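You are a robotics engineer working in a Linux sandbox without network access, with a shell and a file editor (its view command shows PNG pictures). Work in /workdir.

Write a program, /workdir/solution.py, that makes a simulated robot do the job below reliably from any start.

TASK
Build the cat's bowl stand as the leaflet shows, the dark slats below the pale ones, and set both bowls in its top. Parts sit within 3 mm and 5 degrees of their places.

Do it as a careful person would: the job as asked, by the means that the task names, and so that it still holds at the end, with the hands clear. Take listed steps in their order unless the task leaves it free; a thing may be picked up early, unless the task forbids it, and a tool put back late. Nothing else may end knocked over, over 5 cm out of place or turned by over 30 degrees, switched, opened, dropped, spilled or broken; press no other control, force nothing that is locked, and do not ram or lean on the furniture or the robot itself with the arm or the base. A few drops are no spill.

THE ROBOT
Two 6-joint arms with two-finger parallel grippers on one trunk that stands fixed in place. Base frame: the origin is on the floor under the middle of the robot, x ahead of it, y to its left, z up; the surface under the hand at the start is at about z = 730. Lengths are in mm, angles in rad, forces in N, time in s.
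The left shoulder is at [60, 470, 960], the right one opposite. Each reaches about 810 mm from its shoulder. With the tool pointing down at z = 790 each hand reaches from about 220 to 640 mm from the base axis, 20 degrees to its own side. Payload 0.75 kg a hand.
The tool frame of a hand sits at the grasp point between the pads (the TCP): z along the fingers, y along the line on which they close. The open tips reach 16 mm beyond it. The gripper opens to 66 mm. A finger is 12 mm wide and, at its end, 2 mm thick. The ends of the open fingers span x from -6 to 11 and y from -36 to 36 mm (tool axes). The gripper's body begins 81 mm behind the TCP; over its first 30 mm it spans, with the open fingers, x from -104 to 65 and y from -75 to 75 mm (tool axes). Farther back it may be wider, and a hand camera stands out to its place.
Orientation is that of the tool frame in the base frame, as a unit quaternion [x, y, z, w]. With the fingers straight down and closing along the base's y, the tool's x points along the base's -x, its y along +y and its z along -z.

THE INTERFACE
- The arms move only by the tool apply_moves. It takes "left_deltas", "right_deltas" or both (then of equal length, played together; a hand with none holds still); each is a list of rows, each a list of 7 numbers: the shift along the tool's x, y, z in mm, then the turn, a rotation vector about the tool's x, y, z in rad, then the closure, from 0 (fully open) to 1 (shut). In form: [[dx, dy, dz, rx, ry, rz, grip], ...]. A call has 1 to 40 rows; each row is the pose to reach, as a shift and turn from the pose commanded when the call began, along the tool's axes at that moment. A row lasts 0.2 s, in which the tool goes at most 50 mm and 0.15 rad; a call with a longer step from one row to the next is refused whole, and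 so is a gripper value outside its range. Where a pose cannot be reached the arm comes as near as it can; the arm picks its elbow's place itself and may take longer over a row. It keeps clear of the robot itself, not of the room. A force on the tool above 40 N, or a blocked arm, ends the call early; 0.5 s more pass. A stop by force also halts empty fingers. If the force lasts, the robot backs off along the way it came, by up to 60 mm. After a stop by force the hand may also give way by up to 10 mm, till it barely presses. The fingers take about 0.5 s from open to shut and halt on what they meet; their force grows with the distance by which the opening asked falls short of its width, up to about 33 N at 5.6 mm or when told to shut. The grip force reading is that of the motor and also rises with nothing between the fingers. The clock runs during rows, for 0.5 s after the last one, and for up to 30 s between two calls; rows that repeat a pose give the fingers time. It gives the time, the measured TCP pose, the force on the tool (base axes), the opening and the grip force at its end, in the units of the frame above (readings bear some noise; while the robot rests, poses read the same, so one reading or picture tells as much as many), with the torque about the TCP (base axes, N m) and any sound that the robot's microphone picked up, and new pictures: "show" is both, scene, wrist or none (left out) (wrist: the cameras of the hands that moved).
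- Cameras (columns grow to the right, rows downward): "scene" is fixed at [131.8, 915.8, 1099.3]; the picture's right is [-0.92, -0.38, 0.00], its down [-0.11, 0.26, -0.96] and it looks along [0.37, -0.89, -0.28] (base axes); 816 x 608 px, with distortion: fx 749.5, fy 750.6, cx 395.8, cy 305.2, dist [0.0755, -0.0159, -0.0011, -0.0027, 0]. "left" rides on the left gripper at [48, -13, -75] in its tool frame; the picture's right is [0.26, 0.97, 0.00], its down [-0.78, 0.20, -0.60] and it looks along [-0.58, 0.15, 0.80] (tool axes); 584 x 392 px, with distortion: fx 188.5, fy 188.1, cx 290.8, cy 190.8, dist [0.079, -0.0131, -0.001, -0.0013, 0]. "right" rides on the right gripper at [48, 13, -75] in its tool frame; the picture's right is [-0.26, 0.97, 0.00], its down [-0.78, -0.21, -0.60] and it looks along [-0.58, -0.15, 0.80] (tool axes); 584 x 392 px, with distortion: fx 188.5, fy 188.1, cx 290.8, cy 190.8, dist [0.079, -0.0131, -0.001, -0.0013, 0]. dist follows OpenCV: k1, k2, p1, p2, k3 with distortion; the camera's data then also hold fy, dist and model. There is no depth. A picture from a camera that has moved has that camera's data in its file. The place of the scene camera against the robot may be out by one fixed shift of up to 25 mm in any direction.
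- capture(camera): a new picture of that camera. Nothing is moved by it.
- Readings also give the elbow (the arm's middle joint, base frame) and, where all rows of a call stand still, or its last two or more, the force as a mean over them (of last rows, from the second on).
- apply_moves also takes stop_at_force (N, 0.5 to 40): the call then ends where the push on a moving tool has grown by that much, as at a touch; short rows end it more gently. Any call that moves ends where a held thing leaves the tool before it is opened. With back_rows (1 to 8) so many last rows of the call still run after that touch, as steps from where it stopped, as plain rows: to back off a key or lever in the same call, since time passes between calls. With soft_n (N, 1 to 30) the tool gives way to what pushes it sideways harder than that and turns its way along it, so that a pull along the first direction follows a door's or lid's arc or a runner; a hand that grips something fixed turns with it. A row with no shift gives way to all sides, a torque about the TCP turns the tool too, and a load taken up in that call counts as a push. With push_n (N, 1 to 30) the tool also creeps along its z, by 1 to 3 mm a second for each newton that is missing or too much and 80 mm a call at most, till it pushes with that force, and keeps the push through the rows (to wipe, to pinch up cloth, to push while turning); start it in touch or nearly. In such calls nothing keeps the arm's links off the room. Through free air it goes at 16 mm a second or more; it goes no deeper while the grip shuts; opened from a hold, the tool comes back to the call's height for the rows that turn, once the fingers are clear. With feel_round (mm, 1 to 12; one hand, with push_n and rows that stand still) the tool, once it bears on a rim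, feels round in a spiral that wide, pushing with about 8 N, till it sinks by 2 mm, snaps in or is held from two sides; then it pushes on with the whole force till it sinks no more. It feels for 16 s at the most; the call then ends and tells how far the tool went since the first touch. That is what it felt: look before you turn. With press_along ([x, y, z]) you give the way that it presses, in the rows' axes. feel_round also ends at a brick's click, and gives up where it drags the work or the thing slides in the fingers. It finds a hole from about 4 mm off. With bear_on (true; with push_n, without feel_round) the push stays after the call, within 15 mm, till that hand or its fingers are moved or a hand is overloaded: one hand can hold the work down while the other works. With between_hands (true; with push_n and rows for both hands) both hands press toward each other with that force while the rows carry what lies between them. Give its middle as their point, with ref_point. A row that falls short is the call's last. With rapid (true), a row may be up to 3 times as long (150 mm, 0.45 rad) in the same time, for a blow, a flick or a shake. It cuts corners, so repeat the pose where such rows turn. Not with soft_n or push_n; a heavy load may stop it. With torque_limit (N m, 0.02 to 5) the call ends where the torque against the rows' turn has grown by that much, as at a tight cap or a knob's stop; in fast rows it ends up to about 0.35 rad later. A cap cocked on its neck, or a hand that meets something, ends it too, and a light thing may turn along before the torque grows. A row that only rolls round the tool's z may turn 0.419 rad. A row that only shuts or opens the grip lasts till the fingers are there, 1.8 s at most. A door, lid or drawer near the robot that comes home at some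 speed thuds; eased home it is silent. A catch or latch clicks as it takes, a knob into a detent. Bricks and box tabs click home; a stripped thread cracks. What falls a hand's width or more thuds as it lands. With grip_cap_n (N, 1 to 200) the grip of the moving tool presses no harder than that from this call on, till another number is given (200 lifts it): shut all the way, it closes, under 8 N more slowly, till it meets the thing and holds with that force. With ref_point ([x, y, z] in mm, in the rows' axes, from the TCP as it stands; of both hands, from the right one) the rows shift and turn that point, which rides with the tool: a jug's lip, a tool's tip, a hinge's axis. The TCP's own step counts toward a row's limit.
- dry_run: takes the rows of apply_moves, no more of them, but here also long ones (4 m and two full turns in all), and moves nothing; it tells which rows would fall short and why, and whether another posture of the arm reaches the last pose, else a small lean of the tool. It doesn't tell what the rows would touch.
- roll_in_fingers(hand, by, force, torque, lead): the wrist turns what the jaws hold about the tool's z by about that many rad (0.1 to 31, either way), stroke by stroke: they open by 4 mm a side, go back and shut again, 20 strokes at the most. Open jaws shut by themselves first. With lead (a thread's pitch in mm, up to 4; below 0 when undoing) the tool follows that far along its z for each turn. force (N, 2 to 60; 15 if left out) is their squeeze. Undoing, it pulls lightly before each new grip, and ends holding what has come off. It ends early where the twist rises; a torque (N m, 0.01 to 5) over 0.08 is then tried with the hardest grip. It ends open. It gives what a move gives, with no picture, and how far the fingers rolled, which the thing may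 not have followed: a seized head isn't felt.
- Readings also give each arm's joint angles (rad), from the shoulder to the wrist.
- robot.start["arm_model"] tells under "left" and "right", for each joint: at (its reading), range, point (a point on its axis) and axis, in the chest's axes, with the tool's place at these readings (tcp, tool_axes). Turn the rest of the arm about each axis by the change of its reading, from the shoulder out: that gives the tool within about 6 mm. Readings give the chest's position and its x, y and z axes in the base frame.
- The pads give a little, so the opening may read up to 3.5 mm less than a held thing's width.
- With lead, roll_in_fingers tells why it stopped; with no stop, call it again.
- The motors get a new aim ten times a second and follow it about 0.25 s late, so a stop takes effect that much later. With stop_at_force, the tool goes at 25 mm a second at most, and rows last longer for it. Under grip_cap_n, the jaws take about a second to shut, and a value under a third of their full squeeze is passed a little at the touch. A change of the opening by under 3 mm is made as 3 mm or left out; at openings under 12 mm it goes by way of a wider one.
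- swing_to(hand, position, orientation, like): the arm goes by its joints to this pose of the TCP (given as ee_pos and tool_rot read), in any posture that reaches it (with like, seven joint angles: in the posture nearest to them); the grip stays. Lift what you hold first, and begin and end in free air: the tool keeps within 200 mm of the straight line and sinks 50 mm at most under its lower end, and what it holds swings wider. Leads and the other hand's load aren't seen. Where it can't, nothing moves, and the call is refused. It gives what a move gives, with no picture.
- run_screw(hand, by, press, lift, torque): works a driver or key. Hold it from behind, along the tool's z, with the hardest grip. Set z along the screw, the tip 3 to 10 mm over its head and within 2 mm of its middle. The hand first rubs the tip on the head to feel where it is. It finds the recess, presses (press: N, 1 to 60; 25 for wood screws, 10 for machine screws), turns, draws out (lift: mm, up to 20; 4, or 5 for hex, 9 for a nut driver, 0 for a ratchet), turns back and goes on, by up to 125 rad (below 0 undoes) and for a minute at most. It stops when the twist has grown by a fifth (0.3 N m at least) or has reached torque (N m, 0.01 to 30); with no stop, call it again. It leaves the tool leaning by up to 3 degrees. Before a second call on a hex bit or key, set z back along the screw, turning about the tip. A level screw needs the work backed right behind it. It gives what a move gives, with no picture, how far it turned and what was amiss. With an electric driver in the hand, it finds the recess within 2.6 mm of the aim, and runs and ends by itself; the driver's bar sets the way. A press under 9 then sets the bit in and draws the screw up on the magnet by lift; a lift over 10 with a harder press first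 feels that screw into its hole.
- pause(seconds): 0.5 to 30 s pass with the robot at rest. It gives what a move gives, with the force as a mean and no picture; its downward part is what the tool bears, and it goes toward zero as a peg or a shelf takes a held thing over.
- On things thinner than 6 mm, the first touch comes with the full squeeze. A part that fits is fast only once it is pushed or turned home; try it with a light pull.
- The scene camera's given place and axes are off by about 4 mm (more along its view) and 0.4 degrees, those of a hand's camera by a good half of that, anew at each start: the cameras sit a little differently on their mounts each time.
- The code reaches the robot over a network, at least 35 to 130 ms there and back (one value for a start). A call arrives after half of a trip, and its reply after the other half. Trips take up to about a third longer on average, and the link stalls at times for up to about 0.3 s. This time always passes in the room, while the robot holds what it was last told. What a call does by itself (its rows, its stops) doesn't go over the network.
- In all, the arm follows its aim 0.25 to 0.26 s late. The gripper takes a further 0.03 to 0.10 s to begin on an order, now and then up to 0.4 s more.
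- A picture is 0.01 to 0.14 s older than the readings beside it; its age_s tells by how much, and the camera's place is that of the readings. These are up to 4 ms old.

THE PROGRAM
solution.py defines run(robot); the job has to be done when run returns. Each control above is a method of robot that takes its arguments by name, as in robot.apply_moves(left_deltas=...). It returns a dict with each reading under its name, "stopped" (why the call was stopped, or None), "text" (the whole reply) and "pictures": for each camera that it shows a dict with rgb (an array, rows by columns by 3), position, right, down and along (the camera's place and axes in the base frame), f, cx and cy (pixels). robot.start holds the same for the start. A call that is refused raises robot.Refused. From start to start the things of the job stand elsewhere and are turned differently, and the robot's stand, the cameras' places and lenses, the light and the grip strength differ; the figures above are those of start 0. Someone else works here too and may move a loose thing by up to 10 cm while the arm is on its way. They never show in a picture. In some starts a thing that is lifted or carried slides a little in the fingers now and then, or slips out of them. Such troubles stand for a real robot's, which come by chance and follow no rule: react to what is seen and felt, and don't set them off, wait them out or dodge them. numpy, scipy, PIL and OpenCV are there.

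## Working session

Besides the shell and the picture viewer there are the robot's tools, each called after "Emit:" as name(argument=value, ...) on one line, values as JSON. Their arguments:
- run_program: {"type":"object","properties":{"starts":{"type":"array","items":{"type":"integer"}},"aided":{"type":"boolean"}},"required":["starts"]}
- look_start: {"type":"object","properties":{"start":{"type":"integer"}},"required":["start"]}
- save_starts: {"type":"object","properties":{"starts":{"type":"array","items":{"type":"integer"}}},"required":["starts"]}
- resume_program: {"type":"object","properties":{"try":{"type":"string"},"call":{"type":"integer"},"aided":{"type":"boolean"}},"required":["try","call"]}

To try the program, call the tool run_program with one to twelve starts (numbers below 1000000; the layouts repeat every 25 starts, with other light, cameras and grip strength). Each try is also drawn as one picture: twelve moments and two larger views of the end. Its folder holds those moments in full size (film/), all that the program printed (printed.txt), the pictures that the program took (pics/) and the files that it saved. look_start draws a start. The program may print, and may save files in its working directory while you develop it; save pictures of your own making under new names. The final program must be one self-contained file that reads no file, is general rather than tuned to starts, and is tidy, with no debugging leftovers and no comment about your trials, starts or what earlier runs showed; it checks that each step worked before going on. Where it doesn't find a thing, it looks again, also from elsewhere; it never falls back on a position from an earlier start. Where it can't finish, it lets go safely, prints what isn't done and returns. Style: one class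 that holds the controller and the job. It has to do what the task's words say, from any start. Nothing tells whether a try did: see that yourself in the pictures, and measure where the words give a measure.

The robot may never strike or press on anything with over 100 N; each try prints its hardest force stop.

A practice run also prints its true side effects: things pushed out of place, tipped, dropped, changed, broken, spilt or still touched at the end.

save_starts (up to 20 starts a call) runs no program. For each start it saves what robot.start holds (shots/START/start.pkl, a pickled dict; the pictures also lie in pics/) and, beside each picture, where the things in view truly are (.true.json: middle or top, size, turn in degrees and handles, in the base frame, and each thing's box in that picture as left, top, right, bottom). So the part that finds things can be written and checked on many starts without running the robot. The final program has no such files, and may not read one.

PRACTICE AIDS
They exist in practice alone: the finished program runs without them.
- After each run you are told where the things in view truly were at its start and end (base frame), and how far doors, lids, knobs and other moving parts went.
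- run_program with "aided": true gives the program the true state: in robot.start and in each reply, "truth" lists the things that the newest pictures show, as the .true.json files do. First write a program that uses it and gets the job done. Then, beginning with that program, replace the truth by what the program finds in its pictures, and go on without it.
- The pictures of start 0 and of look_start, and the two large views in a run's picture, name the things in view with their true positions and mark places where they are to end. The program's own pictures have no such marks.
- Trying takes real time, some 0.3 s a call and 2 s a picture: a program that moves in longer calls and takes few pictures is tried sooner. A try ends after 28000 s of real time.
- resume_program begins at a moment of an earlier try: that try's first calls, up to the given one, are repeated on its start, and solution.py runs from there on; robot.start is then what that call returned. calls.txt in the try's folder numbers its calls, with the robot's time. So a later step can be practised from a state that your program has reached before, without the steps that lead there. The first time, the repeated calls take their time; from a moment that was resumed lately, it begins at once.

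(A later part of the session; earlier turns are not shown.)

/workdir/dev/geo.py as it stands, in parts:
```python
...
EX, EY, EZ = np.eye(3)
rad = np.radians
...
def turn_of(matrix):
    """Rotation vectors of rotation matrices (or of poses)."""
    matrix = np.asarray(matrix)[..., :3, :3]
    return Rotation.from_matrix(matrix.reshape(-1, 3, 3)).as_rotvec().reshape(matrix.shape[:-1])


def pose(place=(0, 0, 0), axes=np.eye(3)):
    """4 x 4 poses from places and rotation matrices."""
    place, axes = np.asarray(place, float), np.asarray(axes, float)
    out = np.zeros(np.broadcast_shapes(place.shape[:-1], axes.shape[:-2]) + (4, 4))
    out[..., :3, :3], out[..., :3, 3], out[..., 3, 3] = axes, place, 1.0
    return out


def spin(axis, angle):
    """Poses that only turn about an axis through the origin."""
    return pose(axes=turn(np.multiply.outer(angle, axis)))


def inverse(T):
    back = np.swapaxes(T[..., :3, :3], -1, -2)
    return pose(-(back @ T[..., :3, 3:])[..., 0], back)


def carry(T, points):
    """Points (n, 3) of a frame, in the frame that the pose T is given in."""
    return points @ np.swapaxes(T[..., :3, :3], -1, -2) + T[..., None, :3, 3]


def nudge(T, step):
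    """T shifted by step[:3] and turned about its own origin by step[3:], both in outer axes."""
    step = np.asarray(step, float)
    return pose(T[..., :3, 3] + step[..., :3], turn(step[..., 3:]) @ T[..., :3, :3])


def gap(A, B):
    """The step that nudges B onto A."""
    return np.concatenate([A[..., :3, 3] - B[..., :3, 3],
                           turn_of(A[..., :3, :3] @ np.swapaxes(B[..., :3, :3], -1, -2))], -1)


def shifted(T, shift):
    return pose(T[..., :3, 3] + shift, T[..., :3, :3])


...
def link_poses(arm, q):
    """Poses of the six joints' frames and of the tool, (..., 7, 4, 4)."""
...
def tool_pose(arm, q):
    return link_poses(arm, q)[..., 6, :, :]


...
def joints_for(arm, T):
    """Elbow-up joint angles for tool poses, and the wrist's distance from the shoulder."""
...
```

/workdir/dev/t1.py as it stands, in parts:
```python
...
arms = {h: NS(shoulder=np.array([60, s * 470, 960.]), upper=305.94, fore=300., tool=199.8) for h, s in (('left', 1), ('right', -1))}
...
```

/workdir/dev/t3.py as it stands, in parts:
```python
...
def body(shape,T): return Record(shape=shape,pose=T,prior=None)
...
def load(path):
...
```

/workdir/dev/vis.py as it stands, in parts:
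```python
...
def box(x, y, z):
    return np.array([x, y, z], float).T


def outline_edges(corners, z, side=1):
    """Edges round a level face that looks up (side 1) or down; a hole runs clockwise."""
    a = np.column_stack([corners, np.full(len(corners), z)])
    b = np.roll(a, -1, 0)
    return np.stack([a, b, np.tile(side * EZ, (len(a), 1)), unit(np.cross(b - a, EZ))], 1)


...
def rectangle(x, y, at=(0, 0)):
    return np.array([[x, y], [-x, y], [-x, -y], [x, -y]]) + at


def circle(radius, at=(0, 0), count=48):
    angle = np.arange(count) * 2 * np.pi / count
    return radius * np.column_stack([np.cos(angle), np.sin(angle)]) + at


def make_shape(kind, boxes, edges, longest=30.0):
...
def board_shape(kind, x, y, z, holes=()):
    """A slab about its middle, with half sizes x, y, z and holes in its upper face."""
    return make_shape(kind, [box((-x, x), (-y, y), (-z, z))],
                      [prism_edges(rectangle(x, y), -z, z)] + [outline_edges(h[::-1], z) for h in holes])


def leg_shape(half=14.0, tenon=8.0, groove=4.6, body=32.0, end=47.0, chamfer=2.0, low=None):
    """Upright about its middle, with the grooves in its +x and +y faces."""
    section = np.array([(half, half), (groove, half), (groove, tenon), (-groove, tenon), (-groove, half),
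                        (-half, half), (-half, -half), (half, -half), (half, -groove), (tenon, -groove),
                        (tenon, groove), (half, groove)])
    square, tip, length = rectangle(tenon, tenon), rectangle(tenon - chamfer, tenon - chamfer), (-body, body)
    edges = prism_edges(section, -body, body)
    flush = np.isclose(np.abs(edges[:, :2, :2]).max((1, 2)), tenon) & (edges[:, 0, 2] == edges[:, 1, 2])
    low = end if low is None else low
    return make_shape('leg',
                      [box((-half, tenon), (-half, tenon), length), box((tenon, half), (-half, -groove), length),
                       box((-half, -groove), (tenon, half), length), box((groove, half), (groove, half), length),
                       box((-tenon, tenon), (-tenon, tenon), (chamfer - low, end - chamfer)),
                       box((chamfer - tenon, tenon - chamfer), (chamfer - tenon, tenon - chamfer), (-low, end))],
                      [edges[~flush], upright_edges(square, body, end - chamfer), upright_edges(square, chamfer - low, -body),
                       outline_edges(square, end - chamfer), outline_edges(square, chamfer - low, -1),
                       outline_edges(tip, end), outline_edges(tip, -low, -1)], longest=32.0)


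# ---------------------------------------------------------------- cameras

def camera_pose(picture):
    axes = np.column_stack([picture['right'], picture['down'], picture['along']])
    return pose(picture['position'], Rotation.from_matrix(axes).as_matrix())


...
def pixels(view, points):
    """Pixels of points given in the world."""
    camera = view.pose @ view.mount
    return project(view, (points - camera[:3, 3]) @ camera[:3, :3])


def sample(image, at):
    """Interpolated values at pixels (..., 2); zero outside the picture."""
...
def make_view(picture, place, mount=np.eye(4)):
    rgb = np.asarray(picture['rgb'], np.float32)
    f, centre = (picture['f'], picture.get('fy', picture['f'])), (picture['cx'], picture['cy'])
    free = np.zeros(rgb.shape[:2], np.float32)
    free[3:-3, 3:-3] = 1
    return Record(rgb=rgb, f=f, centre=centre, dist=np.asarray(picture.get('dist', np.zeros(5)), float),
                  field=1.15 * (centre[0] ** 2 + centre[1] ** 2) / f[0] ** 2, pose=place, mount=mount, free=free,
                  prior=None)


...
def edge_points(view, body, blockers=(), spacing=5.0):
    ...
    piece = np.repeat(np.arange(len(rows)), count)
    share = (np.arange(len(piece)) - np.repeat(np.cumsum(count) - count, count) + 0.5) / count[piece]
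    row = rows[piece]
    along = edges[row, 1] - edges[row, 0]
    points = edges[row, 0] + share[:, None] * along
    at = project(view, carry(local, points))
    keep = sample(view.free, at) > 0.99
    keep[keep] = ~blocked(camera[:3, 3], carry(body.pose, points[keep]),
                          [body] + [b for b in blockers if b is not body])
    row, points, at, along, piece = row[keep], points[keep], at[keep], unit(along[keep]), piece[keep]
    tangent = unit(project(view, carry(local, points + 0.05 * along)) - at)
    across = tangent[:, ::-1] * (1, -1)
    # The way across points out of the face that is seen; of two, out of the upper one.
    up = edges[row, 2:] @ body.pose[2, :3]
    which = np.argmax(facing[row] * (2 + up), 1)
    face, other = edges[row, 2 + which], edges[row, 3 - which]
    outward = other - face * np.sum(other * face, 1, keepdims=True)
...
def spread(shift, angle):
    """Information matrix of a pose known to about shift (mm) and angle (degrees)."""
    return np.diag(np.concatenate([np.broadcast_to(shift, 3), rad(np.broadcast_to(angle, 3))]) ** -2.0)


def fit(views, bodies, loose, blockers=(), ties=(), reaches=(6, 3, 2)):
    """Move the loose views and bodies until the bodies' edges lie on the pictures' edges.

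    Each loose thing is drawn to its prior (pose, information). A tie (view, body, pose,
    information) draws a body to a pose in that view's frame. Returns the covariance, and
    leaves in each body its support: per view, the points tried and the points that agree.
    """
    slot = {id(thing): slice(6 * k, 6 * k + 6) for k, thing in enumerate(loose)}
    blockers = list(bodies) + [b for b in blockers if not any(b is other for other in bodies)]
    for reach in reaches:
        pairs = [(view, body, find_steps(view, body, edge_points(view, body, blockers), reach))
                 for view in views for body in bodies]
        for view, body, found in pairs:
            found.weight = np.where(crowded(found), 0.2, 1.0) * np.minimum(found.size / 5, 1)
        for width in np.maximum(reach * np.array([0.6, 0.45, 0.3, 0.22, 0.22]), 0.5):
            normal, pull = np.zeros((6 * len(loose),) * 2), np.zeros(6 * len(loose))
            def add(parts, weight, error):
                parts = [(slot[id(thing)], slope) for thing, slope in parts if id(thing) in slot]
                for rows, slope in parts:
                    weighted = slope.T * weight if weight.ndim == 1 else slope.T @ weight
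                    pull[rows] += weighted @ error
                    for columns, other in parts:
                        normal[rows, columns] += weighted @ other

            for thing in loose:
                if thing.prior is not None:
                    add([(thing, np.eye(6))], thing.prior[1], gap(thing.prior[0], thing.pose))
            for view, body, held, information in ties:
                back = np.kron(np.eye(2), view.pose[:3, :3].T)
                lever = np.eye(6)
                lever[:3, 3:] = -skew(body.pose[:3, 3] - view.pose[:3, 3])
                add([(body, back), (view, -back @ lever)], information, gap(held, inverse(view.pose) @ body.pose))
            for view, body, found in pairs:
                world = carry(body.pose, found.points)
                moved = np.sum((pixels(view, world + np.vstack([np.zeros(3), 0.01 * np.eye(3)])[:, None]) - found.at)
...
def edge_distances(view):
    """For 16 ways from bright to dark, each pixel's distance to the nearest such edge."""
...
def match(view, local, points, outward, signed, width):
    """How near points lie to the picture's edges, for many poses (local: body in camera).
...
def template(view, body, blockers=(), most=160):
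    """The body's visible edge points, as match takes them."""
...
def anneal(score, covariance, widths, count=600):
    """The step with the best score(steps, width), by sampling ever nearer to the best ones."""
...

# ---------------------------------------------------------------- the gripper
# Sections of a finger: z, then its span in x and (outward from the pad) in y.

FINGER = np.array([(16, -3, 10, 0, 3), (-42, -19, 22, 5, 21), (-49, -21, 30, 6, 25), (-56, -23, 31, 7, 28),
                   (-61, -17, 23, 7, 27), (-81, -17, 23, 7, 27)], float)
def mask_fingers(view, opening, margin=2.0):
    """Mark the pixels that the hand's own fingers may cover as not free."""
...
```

```bash
cd /workdir; df -h . | tail -1; python3 -c "
import json
for t in json.load(open('shots/10/pics/000_scene.true.json'))['things']:
    if 'leaf' in t['name']: print(t)"
python3 - <<'EOF'
s=open('dev/vis.py').read()
s=s.replace("""def leg_shape(half=14.0, tenon=8.0, groove=4.6, body=32.0, end=47.0, chamfer=2.0, low=None):""","""def leg_shape(half=14.0, tenon=8.0, groove=4.6, body=32.0, end=47.0, chamfer=2.4, low=None):""")
s=s.replace("""pose=place, mount=mount, free=free,
                  prior=None)""","""pose=place, mount=mount, free=free,
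                  prior=None, robot=[])""")
s=s.replace("""[body] + [b for b in blockers if b is not body])""","""[body] + [b for b in blockers if b is not body] + view.robot)""")
s=s.replace('''# ---------------------------------------------------------------- cameras
''','''def bowl_shape(outer=57.5, inner=50.0, base=39.0, height=43.0):
    """About the middle of its rim."""
    return make_shape('steel', [box((-x, x), (-y, y), (-height, -1)) for x, y in ((base, 18), (18, base), (31, 31))],
                      [outline_edges(circle(outer), 0), outline_edges(circle(inner)[::-1], 0)])


def solid(*boxes):
    """A shape that only hides and hinders."""
    boxes = np.array([box(*b) for b in boxes])
    return Record(boxes=boxes, bounds=np.array([boxes[:, 0].min(0), boxes[:, 1].max(0)]))


def thing(shape, place, name=''):
    return Record(shape=shape, pose=place, name=name, prior=None)


# The kit, in mm. The long sides of plinth, top, rack, slats and panels run along their y.
CORNERS = rectangle(60.0, 140.0)
BOWL_HOLES = np.array([(0, -66.0), (0, 66.0)])
RACK_HOLES = np.array([(0, y) for y in (-108.0, -36.0, 36.0, 108.0)])
PLINTH = board_shape('pale', 80, 160, 10, [rectangle(8.4, 8.4, at) for at in CORNERS])
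TOP = board_shape('pale', 80, 160, 8, [rectangle(8.7, 8.7, at) for at in CORNERS] +
                  [circle(52.8, at) for at in BOWL_HOLES])
RACK = board_shape('pale', 20, 135, 8, [rectangle(9.2, 9.2, at) for at in RACK_HOLES])
LEG = leg_shape()
PALE_SLAT = board_shape('pale', 4, 130, 15)
DARK_SLAT = board_shape('dark', 4, 130, 15)
PANEL = board_shape('pale', 4, 50.2, 31)
BOWL = bowl_shape()


# ---------------------------------------------------------------- cameras
''')
s=s.replace("for k, thing in enumerate(loose)","for k, item in enumerate(loose)").replace("id(thing)","id(item)").replace("for thing, slope in parts","for item, slope in parts")
s=s.replace("""            for thing in loose:
                if thing.prior is not None:
                    add([(thing, np.eye(6))], thing.prior[1], gap(thing.prior[0], thing.pose))""","""            for item in loose:
                if item.prior is not None:
                    add([(item, np.eye(6))], item.prior[1], gap(item.prior[0], item.pose))""")
s=s.replace("""            for thing in loose:
                thing.pose = nudge(thing.pose, step[slot[id(item)]])""","""            for item in loose:
                item.pose = nudge(item.pose, step[slot[id(item)]])""")
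s=s.replace('''# ---------------------------------------------------------------- the gripper
''','''def sweep(views, shape, height, area, yaws, count, cell=2.5, width=2.0):
    """The likeliest poses of a shape whose upper face lies level at this height, best first."""
    xs, ys = np.arange(*area[0], cell), np.arange(*area[1], cell)
    grid = np.stack(np.meshgrid(xs, ys, [height], indexing='ij'), -1).reshape(-1, 3).astype(np.float32)
    near, seen = np.zeros((16, len(grid)), np.float32), np.zeros(len(grid), np.float32)
    for view in views:
        at = pixels(view, grid)
        rows = np.flatnonzero(sample(view.free, at) > 0.99)
        at = at[rows]
        dx, dy = (pixels(view, grid[rows] + way) - at for way in (EX, EY))
        u, v = np.round(at).astype(int).T
        sharp = np.minimum(np.sqrt(np.abs(dx[:, 0] * dy[:, 1] - dx[:, 1] * dy[:, 0])), 1)
        for k in range(16):
            way = np.cos(k * np.pi / 8) * dx + np.sin(k * np.pi / 8) * dy
            bins = np.round(np.arctan2(way[:, 0], -way[:, 1]) * 8 / np.pi).astype(int) % 16
            distance = edge_distances(view)[bins, v, u]
            if shape.kind != 'pale':
                distance = np.minimum(distance, edge_distances(view)[bins ^ 8, v, u])
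            near[k, rows] += sharp / (1 + (distance / (4 * width)) ** 2)
        seen[rows] += sharp
    pad = int(np.linalg.norm(shape.bounds[1]) / cell) + 2
    near = np.pad((near / (seen + 0.2)).reshape(16, len(xs), len(ys)), ((0, 0), (pad, pad), (pad, pad)))
    level = shape.edges[:, :2, 2].max()
    edges = shape.edges[(shape.edges[:, :2, 2] > level - 0.1).all(1)]
    along = edges[:, 1] - edges[:, 0]
    points = np.vstack([edges[:, 0] + share * along for share in (0.25, 0.75)])
    along = np.vstack([along, along])
    weights = np.sqrt(np.linalg.norm(along, axis=1))
    best, best_yaw = np.zeros((len(xs), len(ys)), np.float32), np.zeros((len(xs), len(ys)))
    for yaw in yaws:
        cells = np.round(carry(spin(EZ, yaw), points)[:, :2] / cell).astype(int) + pad
        bins = np.round((np.arctan2(along[:, 1], along[:, 0]) + yaw) * 8 / np.pi).astype(int) % 16
        total = np.zeros_like(best)
        for (i, j), k, weight in zip(cells, bins, (weights / weights.sum()).astype(np.float32)):
            total += weight * near[k, i:i + len(xs), j:j + len(ys)]
        best_yaw[total > best] = yaw
        best = np.maximum(best, total)
    peaks = np.argwhere(best >= cv2.dilate(best, np.ones((9, 9), np.uint8)))
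    peaks = peaks[np.argsort(-best[tuple(peaks.T)])[:count]]
    return [pose([xs[i], ys[j], height - level]) @ spin(EZ, best_yaw[i, j]) for i, j in peaks]


def seek(views, body, covariance, blockers=(), widths=(5, 4, 3, 2.5, 2, 1.5), count=400):
    """Roughly move a body, within the covariance, to where the views show its edges."""
    parts = [(view, template(view, body, blockers, 90)) for view in views]

    def score(steps, width):
        poses, total = nudge(body.pose, steps), np.zeros(len(steps))
        for view, part in parts:
            if len(part[0]):
                near, seen = match(view, inverse(view.pose @ view.mount) @ poses, *part, width)
                total += np.sum(near + 0.35 * ~seen, 1)
        return total

    body.pose = nudge(body.pose, anneal(score, covariance, widths, count))


def agreement(body):
    """The share of the body's visible edges that the last fit found in the pictures."""
    tried, agreed = body.support.sum(0)
    return agreed / (tried + 3)


# ---------------------------------------------------------------- the gripper
''')
s+='''

# Rail, the box on one side, the hand camera on the other, and the housing up to the wrist.
PALM = solid(((-28, 34), (-75, 75), (-111, -81)), ((-104, -28), (-28, 28), (-140, -81)),
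             ((34, 65), (-27, 27), (-100, -66)), ((-32, 42), (-45, 45), (-225, -111)))
LINK = solid(((-45, 45), (-45, 45), (-30, 330)))
COLUMN = solid(((-90, 90), (-90, 90), (-300, 20)))


def finger_shape(opening):
    """Both fingers as stacks of boxes."""
    boxes = []
    cuts = np.array([16, 8, 0, -12, -26, -42, -81])
    for high, low in zip(cuts, cuts[1:]):
        x0, x1, y0, y1 = (np.interp(-max(low + 2, -56), -FINGER[:, 0], FINGER[:, k]) for k in range(1, 5))
        boxes += [((x0, x1), sorted(side * (opening / 2 + np.array([y0 / 2, y1]))), (low, high)) for side in (-1, 1)]
    return solid(*boxes)
'''
open('dev/vis.py','w').write(s)
EOF
cat > dev/job.py <<'EOF'
from vis import *

WIDEST = 66.0
BENCH = 730.0
LONGEST_SPAN = 596.0
# How far the errors of an arm's readings may go: joint zeros (rad), the shoulder's place (mm),
# the camera's place on the hand (mm, rad), and what is left over at one posture (mm, rad).
ARM_ERRORS = np.array([0.035] * 6 + [12.0] * 3 + [1.5] * 3 + [0.004] * 3 + [0.5] * 3 + [0.002] * 3)


class StandBuilder:
    """Builds the cat's bowl stand: sees, plans and moves."""

    def __init__(self, robot):
        self.robot = robot
        self.arms = {name: self.make_arm(name, side) for name, side in (('left', 1), ('right', -1))}
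        self.read(robot.start)
        self.scene_pose = camera_pose(robot.start['pictures']['scene'])
        self.plinth = self.rack = None
        self.parts = []

    # ------------------------------------------------------------ the arms and their errors

    def make_arm(self, name, side):
        start = self.robot.start
        model = start['arm_model'][name]
        points, (low, high) = np.array(model['point']), np.array(model['range'])[[0, 1, 3, 4, 5, 6]].T
        arm = Record(name=name, side=side, shoulder=points[1] + start['chest position'],
                     upper=np.linalg.norm(points[3] - points[1]), fore=np.linalg.norm(points[5] - points[3]),
                     tool=np.linalg.norm(model['tcp'] - points[5]),
                     errors=np.zeros(len(ARM_ERRORS)), doubt=np.diag(ARM_ERRORS ** 2), travelled=0.0,
                     trim=np.zeros((2, 6)), command=None, grip=0.0, held=None, q=None)
        arm.given_mount = inverse(self.reading(start, name)) @ camera_pose(start['pictures'][name])
        zero = (joints_for(arm, self.reading(start, name))[0] - np.array(model['at'])[[0, 1, 3, 4, 5, 6]]) * \
            [0, 1, 1, 0, 1, 0]
        arm.limits = np.array([low + zero + 0.12, high + zero - 0.12])
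        return arm

    @staticmethod
    def reading(reply, name):
        return pose(reply[name + '_ee_pos'], Rotation.from_quat(reply[name + '_tool_rot']).as_matrix())

    def read(self, reply):
        for name, arm in self.arms.items():
            self.set_joints(arm, self.reading(reply, name))
            arm.opening, arm.force = reply[name + '_opening'], np.array(reply[name + '_wrist_force'])
        return reply

    @staticmethod
    def set_joints(arm, tool):
        q = joints_for(arm, tool)[0]
        arm.travelled += 0 if arm.q is None else np.abs(q - arm.q).max()
        arm.q = q

    @staticmethod
    def true_tool(arm, q=None, errors=None):
        """Where the tool truly is at these motor angles."""
        q, errors = arm.q if q is None else q, arm.errors if errors is None else errors
        return nudge(shifted(tool_pose(arm, q + errors[..., :6]), errors[..., 6:9]), errors[..., 15:])

    @staticmethod
    def true_mount(arm, errors=None):
        return nudge(arm.given_mount, (arm.errors if errors is None else errors)[..., 9:15])

    @staticmethod
    def motor_angles(arm, tool):
        """The motor angles that truly bring the tool to these poses, and the wrist's span."""
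        q, span = joints_for(arm, shifted(nudge(tool, -arm.errors[15:]), -arm.errors[6:9]))
        return q - arm.errors[:6], span

    def reachable(self, arm, tool):
        q, span = self.motor_angles(arm, tool)
        return (span < LONGEST_SPAN) & (q[..., 4] > 0.3) & ((q > arm.limits[0]) & (q < arm.limits[1])).all(-1)

    def links(self, arm, q=None):
        """The arm's links, as things that hide and hinder."""
        q = arm.q if q is None else q
        frames, tool = shifted(link_poses(arm, q + arm.errors[:6]), arm.errors[6:9]), self.true_tool(arm, q)
        return [thing(PALM, tool), thing(finger_shape(arm.opening), tool), thing(LINK, frames[2]),
                thing(LINK, frames[1]), thing(COLUMN, frames[0])]

    def expect(self, view):
        """Put a hand's view where the arm's known errors place it, with the doubt that is left."""
        arm = view.arm
        fade = np.where(np.arange(len(ARM_ERRORS)) < 15, 1, np.exp(-arm.travelled / 0.3))
        arm.errors = arm.errors * fade
        arm.doubt = arm.doubt * np.outer(fade, fade) + np.diag((1 - fade ** 2) * ARM_ERRORS ** 2)
        arm.travelled = 0.0
        view.pose, view.mount = self.true_tool(arm, view.q), self.true_mount(arm)
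        probes = arm.errors + 0.01 * np.diag(ARM_ERRORS)
        moved = self.true_tool(arm, view.q, probes) @ self.true_mount(arm, probes) @ inverse(view.mount)
        view.slope = gap(moved, view.pose).T / (0.01 * ARM_ERRORS)
        view.doubt = view.slope @ arm.doubt @ view.slope.T + np.linalg.inv(spread(0.25, 0.07))
        view.prior = (view.pose, np.linalg.inv(view.doubt))

    def learn(self, view, covariance):
        """Update the arm's errors from where a picture turned out to be taken."""
        arm = view.arm
        gain = arm.doubt @ view.slope.T @ view.prior[1]
        arm.errors = arm.errors + gain @ gap(view.pose, view.prior[0])
        arm.doubt = arm.doubt - gain @ (view.doubt - covariance) @ gain.T

    # ------------------------------------------------------------ moving

    def lag(self, arm, q):
        """How far the joints rest from their command after moving up and after moving down."""
        reach = arm.upper * np.sin(q[1]) + arm.fore * np.sin(q[1] + q[2])
        sag = np.array([0, 0.052 * reach - 4.7, 8.0, 0, 0, 0]) / 1000
        friction = np.array([2.7, 0.031 * reach, 6.0, 2.4, 4.3, 3.0]) / 1000
        return np.array([sag - friction, sag + friction]) + arm.trim

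    def send(self, arm, commands, grips=None):
        """Command these joint angles, one row each. Returns whether all rows ran."""
        poses = []
        for tool in tool_pose(arm, np.array(commands)):
            last = poses[-1] if poses else arm.command
            step = gap(tool, last)
            pieces = int(max(np.linalg.norm(step[:3]) / 48, np.linalg.norm(step[3:]) / 0.14)) + 1
            poses += [nudge(last, step * (k + 1) / pieces) for k in range(pieces)]
        grips = [arm.grip] * len(poses) if grips is None else grips
        for first in range(0, len(poses), 40):
            steps = inverse(arm.command) @ np.array(poses[first:first + 40])
            rows = np.column_stack([steps[:, :3, 3], turn_of(steps), grips[first:first + 40]])
            reply = self.read(self.robot.apply_moves(**{arm.name + '_deltas': rows.tolist()}))
            arm.command = poses[first + len(rows) - 1]
            if reply['stopped']:
                arm.command = tool_pose(arm, arm.q - self.lag(arm, arm.q).mean(0))
                arm.in_step = False
                return False
        return True

    def follow(self, arm, path, free=True):
        """Take the joints through these angles, leading each one by its sag and friction."""
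        command, last = joints_for(arm, arm.command)[0], arm.q
        up, down = self.lag(arm, last)
        slack = np.clip((last - command - up) / np.maximum(down - up, 1e-3), 0, 1)
        commands, still = [], np.ones(6, bool)
        for q in path:
            slack = np.clip(slack - (q - last) / 0.001, 0, 1)
            still &= np.abs(q - arm.q) < 2e-4
            up, down = self.lag(arm, q)
            commands.append(np.where(still, command, q - up - slack * (down - up)))
            last = q
        done = self.send(arm, commands)
        if done and free:
            miss = np.clip(arm.q - last, -0.02, 0.02) * ~still
            arm.trim += 0.6 * miss * np.array([(slack == 0) + 0.3 * (slack == 1), (slack == 1) + 0.3 * (slack == 0)])
        return done

    def line(self, arm, goal, pace):
        """Joint angles along the straight way to a tool pose, at about pace mm a row."""
        start = self.true_tool(arm)
        step = gap(goal, start)
        rows = int(max(np.linalg.norm(step[:3]), 200 * np.linalg.norm(step[3:])) / pace) + 2
        share = np.sin(np.linspace(0, np.pi / 2, rows + 1)[1:]) ** 2
        return self.motor_angles(arm, nudge(start, np.outer(share, step)))[0]

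    def glide(self, arm, goal, pace=12.0, free=True):
        return self.follow(arm, self.line(arm, goal, pace), free)

    def swing(self, arm, goal):
        """Go by the joints, in free air; this also makes the commanded pose known."""
        q = self.motor_angles(arm, goal)[0]
        command = tool_pose(arm, q - self.lag(arm, q).mean(0))
        self.read(self.robot.swing_to(hand=arm.name, position=command[:3, 3].tolist(),
                                      orientation=Rotation.from_matrix(command[:3, :3]).as_quat().tolist()))
        arm.command, arm.in_step = command, True

    def arc(self, arm, start, goal):
        """Joint angles of a smooth move by the joints."""
        tools = tool_pose(arm, np.linspace(start, goal, 12))
        steps = gap(tools[1:], tools[:-1])
        rows = int(np.maximum(np.linalg.norm(steps[:, :3], axis=1) / 28, np.linalg.norm(steps[:, 3:], axis=1) / 0.09).sum()) + 2
        share = np.linspace(0, 1, rows + 1)[1:]
        return start + np.outer(share - 0.6 * np.sin(2 * np.pi * share) / (2 * np.pi), goal - start)

    def set_grip(self, arm, opening):
        arm.grip = float(np.clip(1 - opening / WIDEST, 0, 1))
        self.send(arm, [joints_for(arm, arm.command)[0]])

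    # ------------------------------------------------------------ seeing

    def picture(self, name):
        picture = self.robot.capture(camera=name)['pictures'][name]
        arm = self.arms.get(name)
        if arm is None:
            view = make_view(picture, self.scene_pose)
        else:
            self.set_joints(arm, camera_pose(picture) @ inverse(arm.given_mount))
            view = make_view(picture, self.true_tool(arm), self.true_mount(arm))
            view.q = arm.q
            mask_fingers(view, arm.opening)
        view.arm = arm
        view.robot = [link for other in self.arms.values() if other is not arm for link in self.links(other)]
        return view
EOF
cat > dev/rig.py <<'EOF'
"""Development wrapper: logs calls and replies (pictures as PNG bytes), and replays them."""
import pickle, copy, cv2, numpy as np
def pack(r):
    r=dict(r)
    if r.get('pictures'):
        r['pictures']={k:{**p,'rgb':cv2.imencode('.png',np.asarray(p['rgb']),[cv2.IMWRITE_PNG_COMPRESSION,1])[1].tobytes()} for k,p in r['pictures'].items()}
    return r
def unpack(r):
    r=dict(r)
    if r.get('pictures'):
        r['pictures']={k:{**p,'rgb':cv2.imdecode(np.frombuffer(p['rgb'],np.uint8),1)} for k,p in r['pictures'].items()}
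    return r
class Logged:
    def __init__(s,robot):
        s._r=robot; s.start=robot.start; s.Refused=robot.Refused; s._f=open('calls.pkl','wb'); s.n=0; s.last=robot.start
        pickle.dump(('start',{},pack(robot.start)),s._f)
    def __getattr__(s,name):
        def call(**k):
            try: r=getattr(s._r,name)(**k)
            except s.Refused as e:
                pickle.dump((name,k,str(e)),s._f); s._f.flush(); raise
            s.n+=1; s.last=r
            pickle.dump((name,k,pack(r)),s._f); s._f.flush(); return r
        return call
def read_log(d):
    L=[]
    with open(d+'/calls.pkl','rb') as f:
        while True:
            try: L.append(pickle.load(f))
            except EOFError: return L
class End(BaseException): pass
class Replay:
    class Refused(Exception): pass
    def __init__(s,d,stop=None):
        s.L=read_log(d); s.start=unpack(s.L[0][2]); s.n=0; s.stop=stop; s.last=s.start
    def __getattr__(s,name):
        def call(**k):
            if s.n+1>=len(s.L) or s.n==s.stop: raise End()
            s.n+=1; nm,kk,r=s.L[s.n]
            if nm!=name or (name=='capture' and kk!=k): raise End(f'diverged at {s.n}: {nm} vs {name}')
            if isinstance(r,str): raise s.Refused(r)
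            s.last=r
            return unpack(r)
        return call
EOF
cat > dev/t8.py <<'EOF'
import sys,time,json; sys.path.insert(0,'dev')
from dbg import *
from job import *
for s in range(25):
    st=pickle.load(open(f'shots/{s}/start.pkl','rb'))
    b=StandBuilder(Record(start=st))
    p=st['pictures']['scene']; v=make_view(p,camera_pose(p)); v.robot=[l for a in b.arms.values() for l in b.links(a)]
    t=time.time(); res=[]
    for h in (750,765,780):
        for T in sweep([v],PLINTH,h,((300,750),(-250,400)),rad(np.arange(-90,90,3)),2,cell=4,width=3):
            o=thing(PLINTH,T); S=spread([8,8,8],[.3,.3,2]); o.prior=(T,S)
            seek([v],o,np.linalg.inv(S)); fit([v],[o],[o]); res.append((round(agreement(o),2),o.pose[:3,3].round(),round(np.degrees(turn_of(o.pose)[2]),1)))
    tr=[t for t in json.load(open(f'shots/{s}/pics/000_scene.true.json'))['things'] if 'plinth' in t['name']][0]['centre']
    res.sort(key=lambda r:-r[0])
    print(s,round(time.time()-t,1),[(float(a),(p-tr).astype(int).tolist(),float(y)) for a,p,y in (res[0],res[1],res[-1])])
EOF
python3 dev/t8.py
```

```text
/dev/vda        252G  1.6G   80G   2% /
{'name': 'bowl stand leaflet', 'centre': [766.0, 62.0, 875.0], 'size': [420.0, 193.0, 265.0], 'yaw': -90.0, 'tilt': 0, 'foot_top_z': [742.0, 1007.0], 'box': [401, 117, 699, 394]}
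0 0.6 [(0.72, [-5, 5, -7], -0.1), (0.72, [-6, 7, -7], -0.1), (0.32, [-47, 133, 33], -0.4)]
1 0.6 [(0.55, [26, -14, -10], -0.5), (0.54, [15, 8, -2], -0.3), (0.28, [-92, 121, 16], -88.7)]
2 0.6 [(0.75, [-14, -17, -3], 0.2), (0.75, [-14, -18, -2], 0.2), (0.53, [-55, 278, 9], -89.9)]
3 0.5 [(0.56, [26, -22, -4], -0.2), (0.56, [20, -10, 0], 0.1), (0.29, [-90, 111, 16], -89.9)]
4 0.6 [(0.7, [12, 22, 9], -0.2), (0.7, [11, 20, 10], -0.2), (0.7, [9, 17, 12], -0.3)]
5 0.6 [(0.58, [20, -11, 7], -0.1), (0.58, [19, -13, 8], -0.2), (0.37, [18, -70, -14], -89.6)]
6 0.6 [(0.7, [21, 5, 3], -0.1), (0.7, [20, 6, 3], -0.1), (0.42, [-6, 292, 5], -90.7)]
7 0.6 [(0.69, [-13, -17, 10], -0.4), (0.69, [-13, -16, 10], -0.4), (0.44, [-49, 273, 15], -89.6)]
8 0.6 [(0.6, [12, 15, 1], 0.3), (0.59, [11, 13, 2], 0.2), (0.57, [7, 6, 6], 0.1)]
9 0.5 [(0.68, [-16, -12, 5], -0.8), (0.68, [-17, -8, 7], -0.7), (0.22, [-20, -147, -15], 86.3)]
10 0.6 [(0.64, [-2, 6, 7], 0.4), (0.64, [-2, 4, 7], 0.4), (0.36, [-153, 83, -30], 0.4)]
11 0.6 [(0.67, [16, -12, -1], -0.0), (0.67, [15, -14, -1], -0.0), (0.53, [-38, 261, 19], -90.0)]
12 0.6 [(0.52, [22, -20, 2], -0.3), (0.52, [13, -57, 9], 0.6), (0.31, [-75, -227, 15], -90.7)]
13 0.6 [(0.75, [-7, -16, 0], -0.1), (0.75, [-8, -15, 1], -0.1), (0.65, [-48, 284, 13], -89.9)]
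14 0.5 [(0.72, [-6, -25, -3], -0.2), (0.72, [-7, -23, -2], -0.2), (0.42, [-32, 34, 28], -0.4)]
15 0.5 [(0.56, [-4, 6, 6], 0.1), (0.56, [-5, 9, 7], 0.2), (0.25, [-189, -65, -23], 0.3)]
16 0.5 [(0.73, [5, 22, 2], -0.0), (0.73, [4, 18, 4], -0.1), (0.44, [-2, -26, 11], 0.0)]
17 0.5 [(0.63, [-9, -2, -5], 0.4), (0.63, [-10, -4, -4], 0.3), (0.5, [-60, 276, 14], -89.3)]
18 0.5 [(0.68, [18, -2, -6], 0.2), (0.68, [16, -4, -5], 0.1), (0.34, [17, -108, -5], -0.0)]
19 0.5 [(0.75, [25, 5, 11], -0.3), (0.75, [24, 3, 12], -0.3), (0.32, [-124, 12, -34], -0.1)]
20 0.5 [(0.71, [15, 21, -2], 0.1), (0.71, [13, 18, 0], 0.1), (0.49, [-29, -64, 34], 1.4)]
21 0.5 [(0.73, [24, -30, -1], 0.3), (0.73, [23, -29, -1], 0.3), (0.55, [-21, 272, 10], -89.5)]
22 0.5 [(0.69, [24, 7, -6], -0.3), (0.69, [23, 10, -4], -0.2), (0.42, [-4, 68, 13], -1.4)]
23 0.6 [(0.72, [-1, -17, -6], -0.5), (0.71, [-3, -14, -4], -0.4), (0.55, [-41, 285, 7], -90.2)]
24 0.6 [(0.71, [-1, -16, 3], 0.3), (0.71, [-2, -15, 3], 0.4), (0.56, [-45, 285, 16], -89.5)]
```

```bash
cd /workdir; ls; ls dev runs; cat dev/geo.py
```

```text
dev
pics
runs
shots
solution.py
start0
v
dev:
__pycache__
ba.py
dbg.py
geo.py
job.py
mont.py
rig.py
t1.py
t2.py
t3.py
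t4.py
t5.py
t6.py
t7.py
t8.py
vis.py

runs:
003_start4
004_start0
005_start0
006_start2
006_start6
006_start8
import numpy as np
from scipy.spatial.transform import Rotation

# ---------------------------------------------------------------- rigid motions

EX, EY, EZ = np.eye(3)
rad = np.radians


def unit(v):
    v = np.asarray(v, float)
    return v / np.maximum(np.linalg.norm(v, axis=-1, keepdims=True), 1e-12)


def turn(vector):
    """Rotation matrices of rotation vectors."""
    vector = np.asarray(vector, float)
    return Rotation.from_rotvec(vector.reshape(-1, 3)).as_matrix().reshape(vector.shape + (3,))


def turn_of(matrix):
    """Rotation vectors of rotation matrices (or of poses)."""
    matrix = np.asarray(matrix)[..., :3, :3]
    return Rotation.from_matrix(matrix.reshape(-1, 3, 3)).as_rotvec().reshape(matrix.shape[:-1])


def pose(place=(0, 0, 0), axes=np.eye(3)):
    """4 x 4 poses from places and rotation matrices."""
    place, axes = np.asarray(place, float), np.asarray(axes, float)
    out = np.zeros(np.broadcast_shapes(place.shape[:-1], axes.shape[:-2]) + (4, 4))
    out[..., :3, :3], out[..., :3, 3], out[..., 3, 3] = axes, place, 1.0
    return out


def spin(axis, angle):
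    """Poses that only turn about an axis through the origin."""
    return pose(axes=turn(np.multiply.outer(angle, axis)))


def inverse(T):
    back = np.swapaxes(T[..., :3, :3], -1, -2)
    return pose(-(back @ T[..., :3, 3:])[..., 0], back)


def carry(T, points):
    """Points (n, 3) of a frame, in the frame that the pose T is given in."""
    return points @ np.swapaxes(T[..., :3, :3], -1, -2) + T[..., None, :3, 3]


def nudge(T, step):
    """T shifted by step[:3] and turned about its own origin by step[3:], both in outer axes."""
    step = np.asarray(step, float)
    return pose(T[..., :3, 3] + step[..., :3], turn(step[..., 3:]) @ T[..., :3, :3])


def gap(A, B):
    """The step that nudges B onto A."""
    return np.concatenate([A[..., :3, 3] - B[..., :3, 3],
                           turn_of(A[..., :3, :3] @ np.swapaxes(B[..., :3, :3], -1, -2))], -1)


def shifted(T, shift):
    return pose(T[..., :3, 3] + shift, T[..., :3, :3])


def skew(v):
    return np.cross(np.eye(3), v)


# ---------------------------------------------------------------- arm kinematics
# Joints: waist, shoulder, elbow, forearm roll, wrist pitch, wrist roll. With all
# six at zero the arm points straight up.

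JOINT_AXES = np.array([EZ, EY, EY, EZ, EY, EZ])


def link_poses(arm, q):
    """Poses of the six joints' frames and of the tool, (..., 7, 4, 4)."""
    q = np.asarray(q, float)
    lengths = [0, 0, arm.upper, 0, arm.fore, 0]
    T, out = pose(arm.shoulder), []
    for j in range(6):
        T = T @ pose(lengths[j] * EZ) @ spin(JOINT_AXES[j], q[..., j])
        out.append(T)
    return np.stack(out + [T @ pose(arm.tool * EZ)], -3)


def tool_pose(arm, q):
    return link_poses(arm, q)[..., 6, :, :]


def jacobian(arm, q):
    """Shift and turn of the tool for each joint's turn, (..., 6, 6)."""
    links = link_poses(arm, q)
    axes = (links[..., :6, :3, :3] @ JOINT_AXES[..., None])[..., 0]
    lever = links[..., 6:, :3, 3] - links[..., :6, :3, 3]
    return np.swapaxes(np.concatenate([np.cross(axes, lever), axes], -1), -1, -2)


def joints_for(arm, T):
    """Elbow-up joint angles for tool poses, and the wrist's distance from the shoulder."""
    wrist = T[..., :3, 3] - arm.tool * T[..., :3, 2] - arm.shoulder
    span = np.linalg.norm(wrist, axis=-1)
    waist = np.arctan2(wrist[..., 1], wrist[..., 0])
    elbow = np.arccos(np.clip((span ** 2 - arm.upper ** 2 - arm.fore ** 2) / (2 * arm.upper * arm.fore), -1, 1))
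    shoulder = np.arccos(wrist[..., 2] / span) - np.arctan2(arm.fore * np.sin(elbow),
                                                            arm.upper + arm.fore * np.cos(elbow))
    W = inverse(spin(EZ, waist) @ spin(EY, shoulder + elbow)) @ T
    return np.stack([waist, shoulder, elbow, np.arctan2(W[..., 1, 2], W[..., 0, 2]),
                     np.arccos(np.clip(W[..., 2, 2], -1, 1)),
                     np.arctan2(W[..., 2, 1], -W[..., 2, 0])], -1), span


def tool_at(place, heading=0.0, lean=0.0):
    """Tool pointing down, then leaned toward the heading; its camera trails behind."""
    return pose(place) @ spin(EZ, heading) @ spin(EY, np.pi - np.asarray(lean))
```

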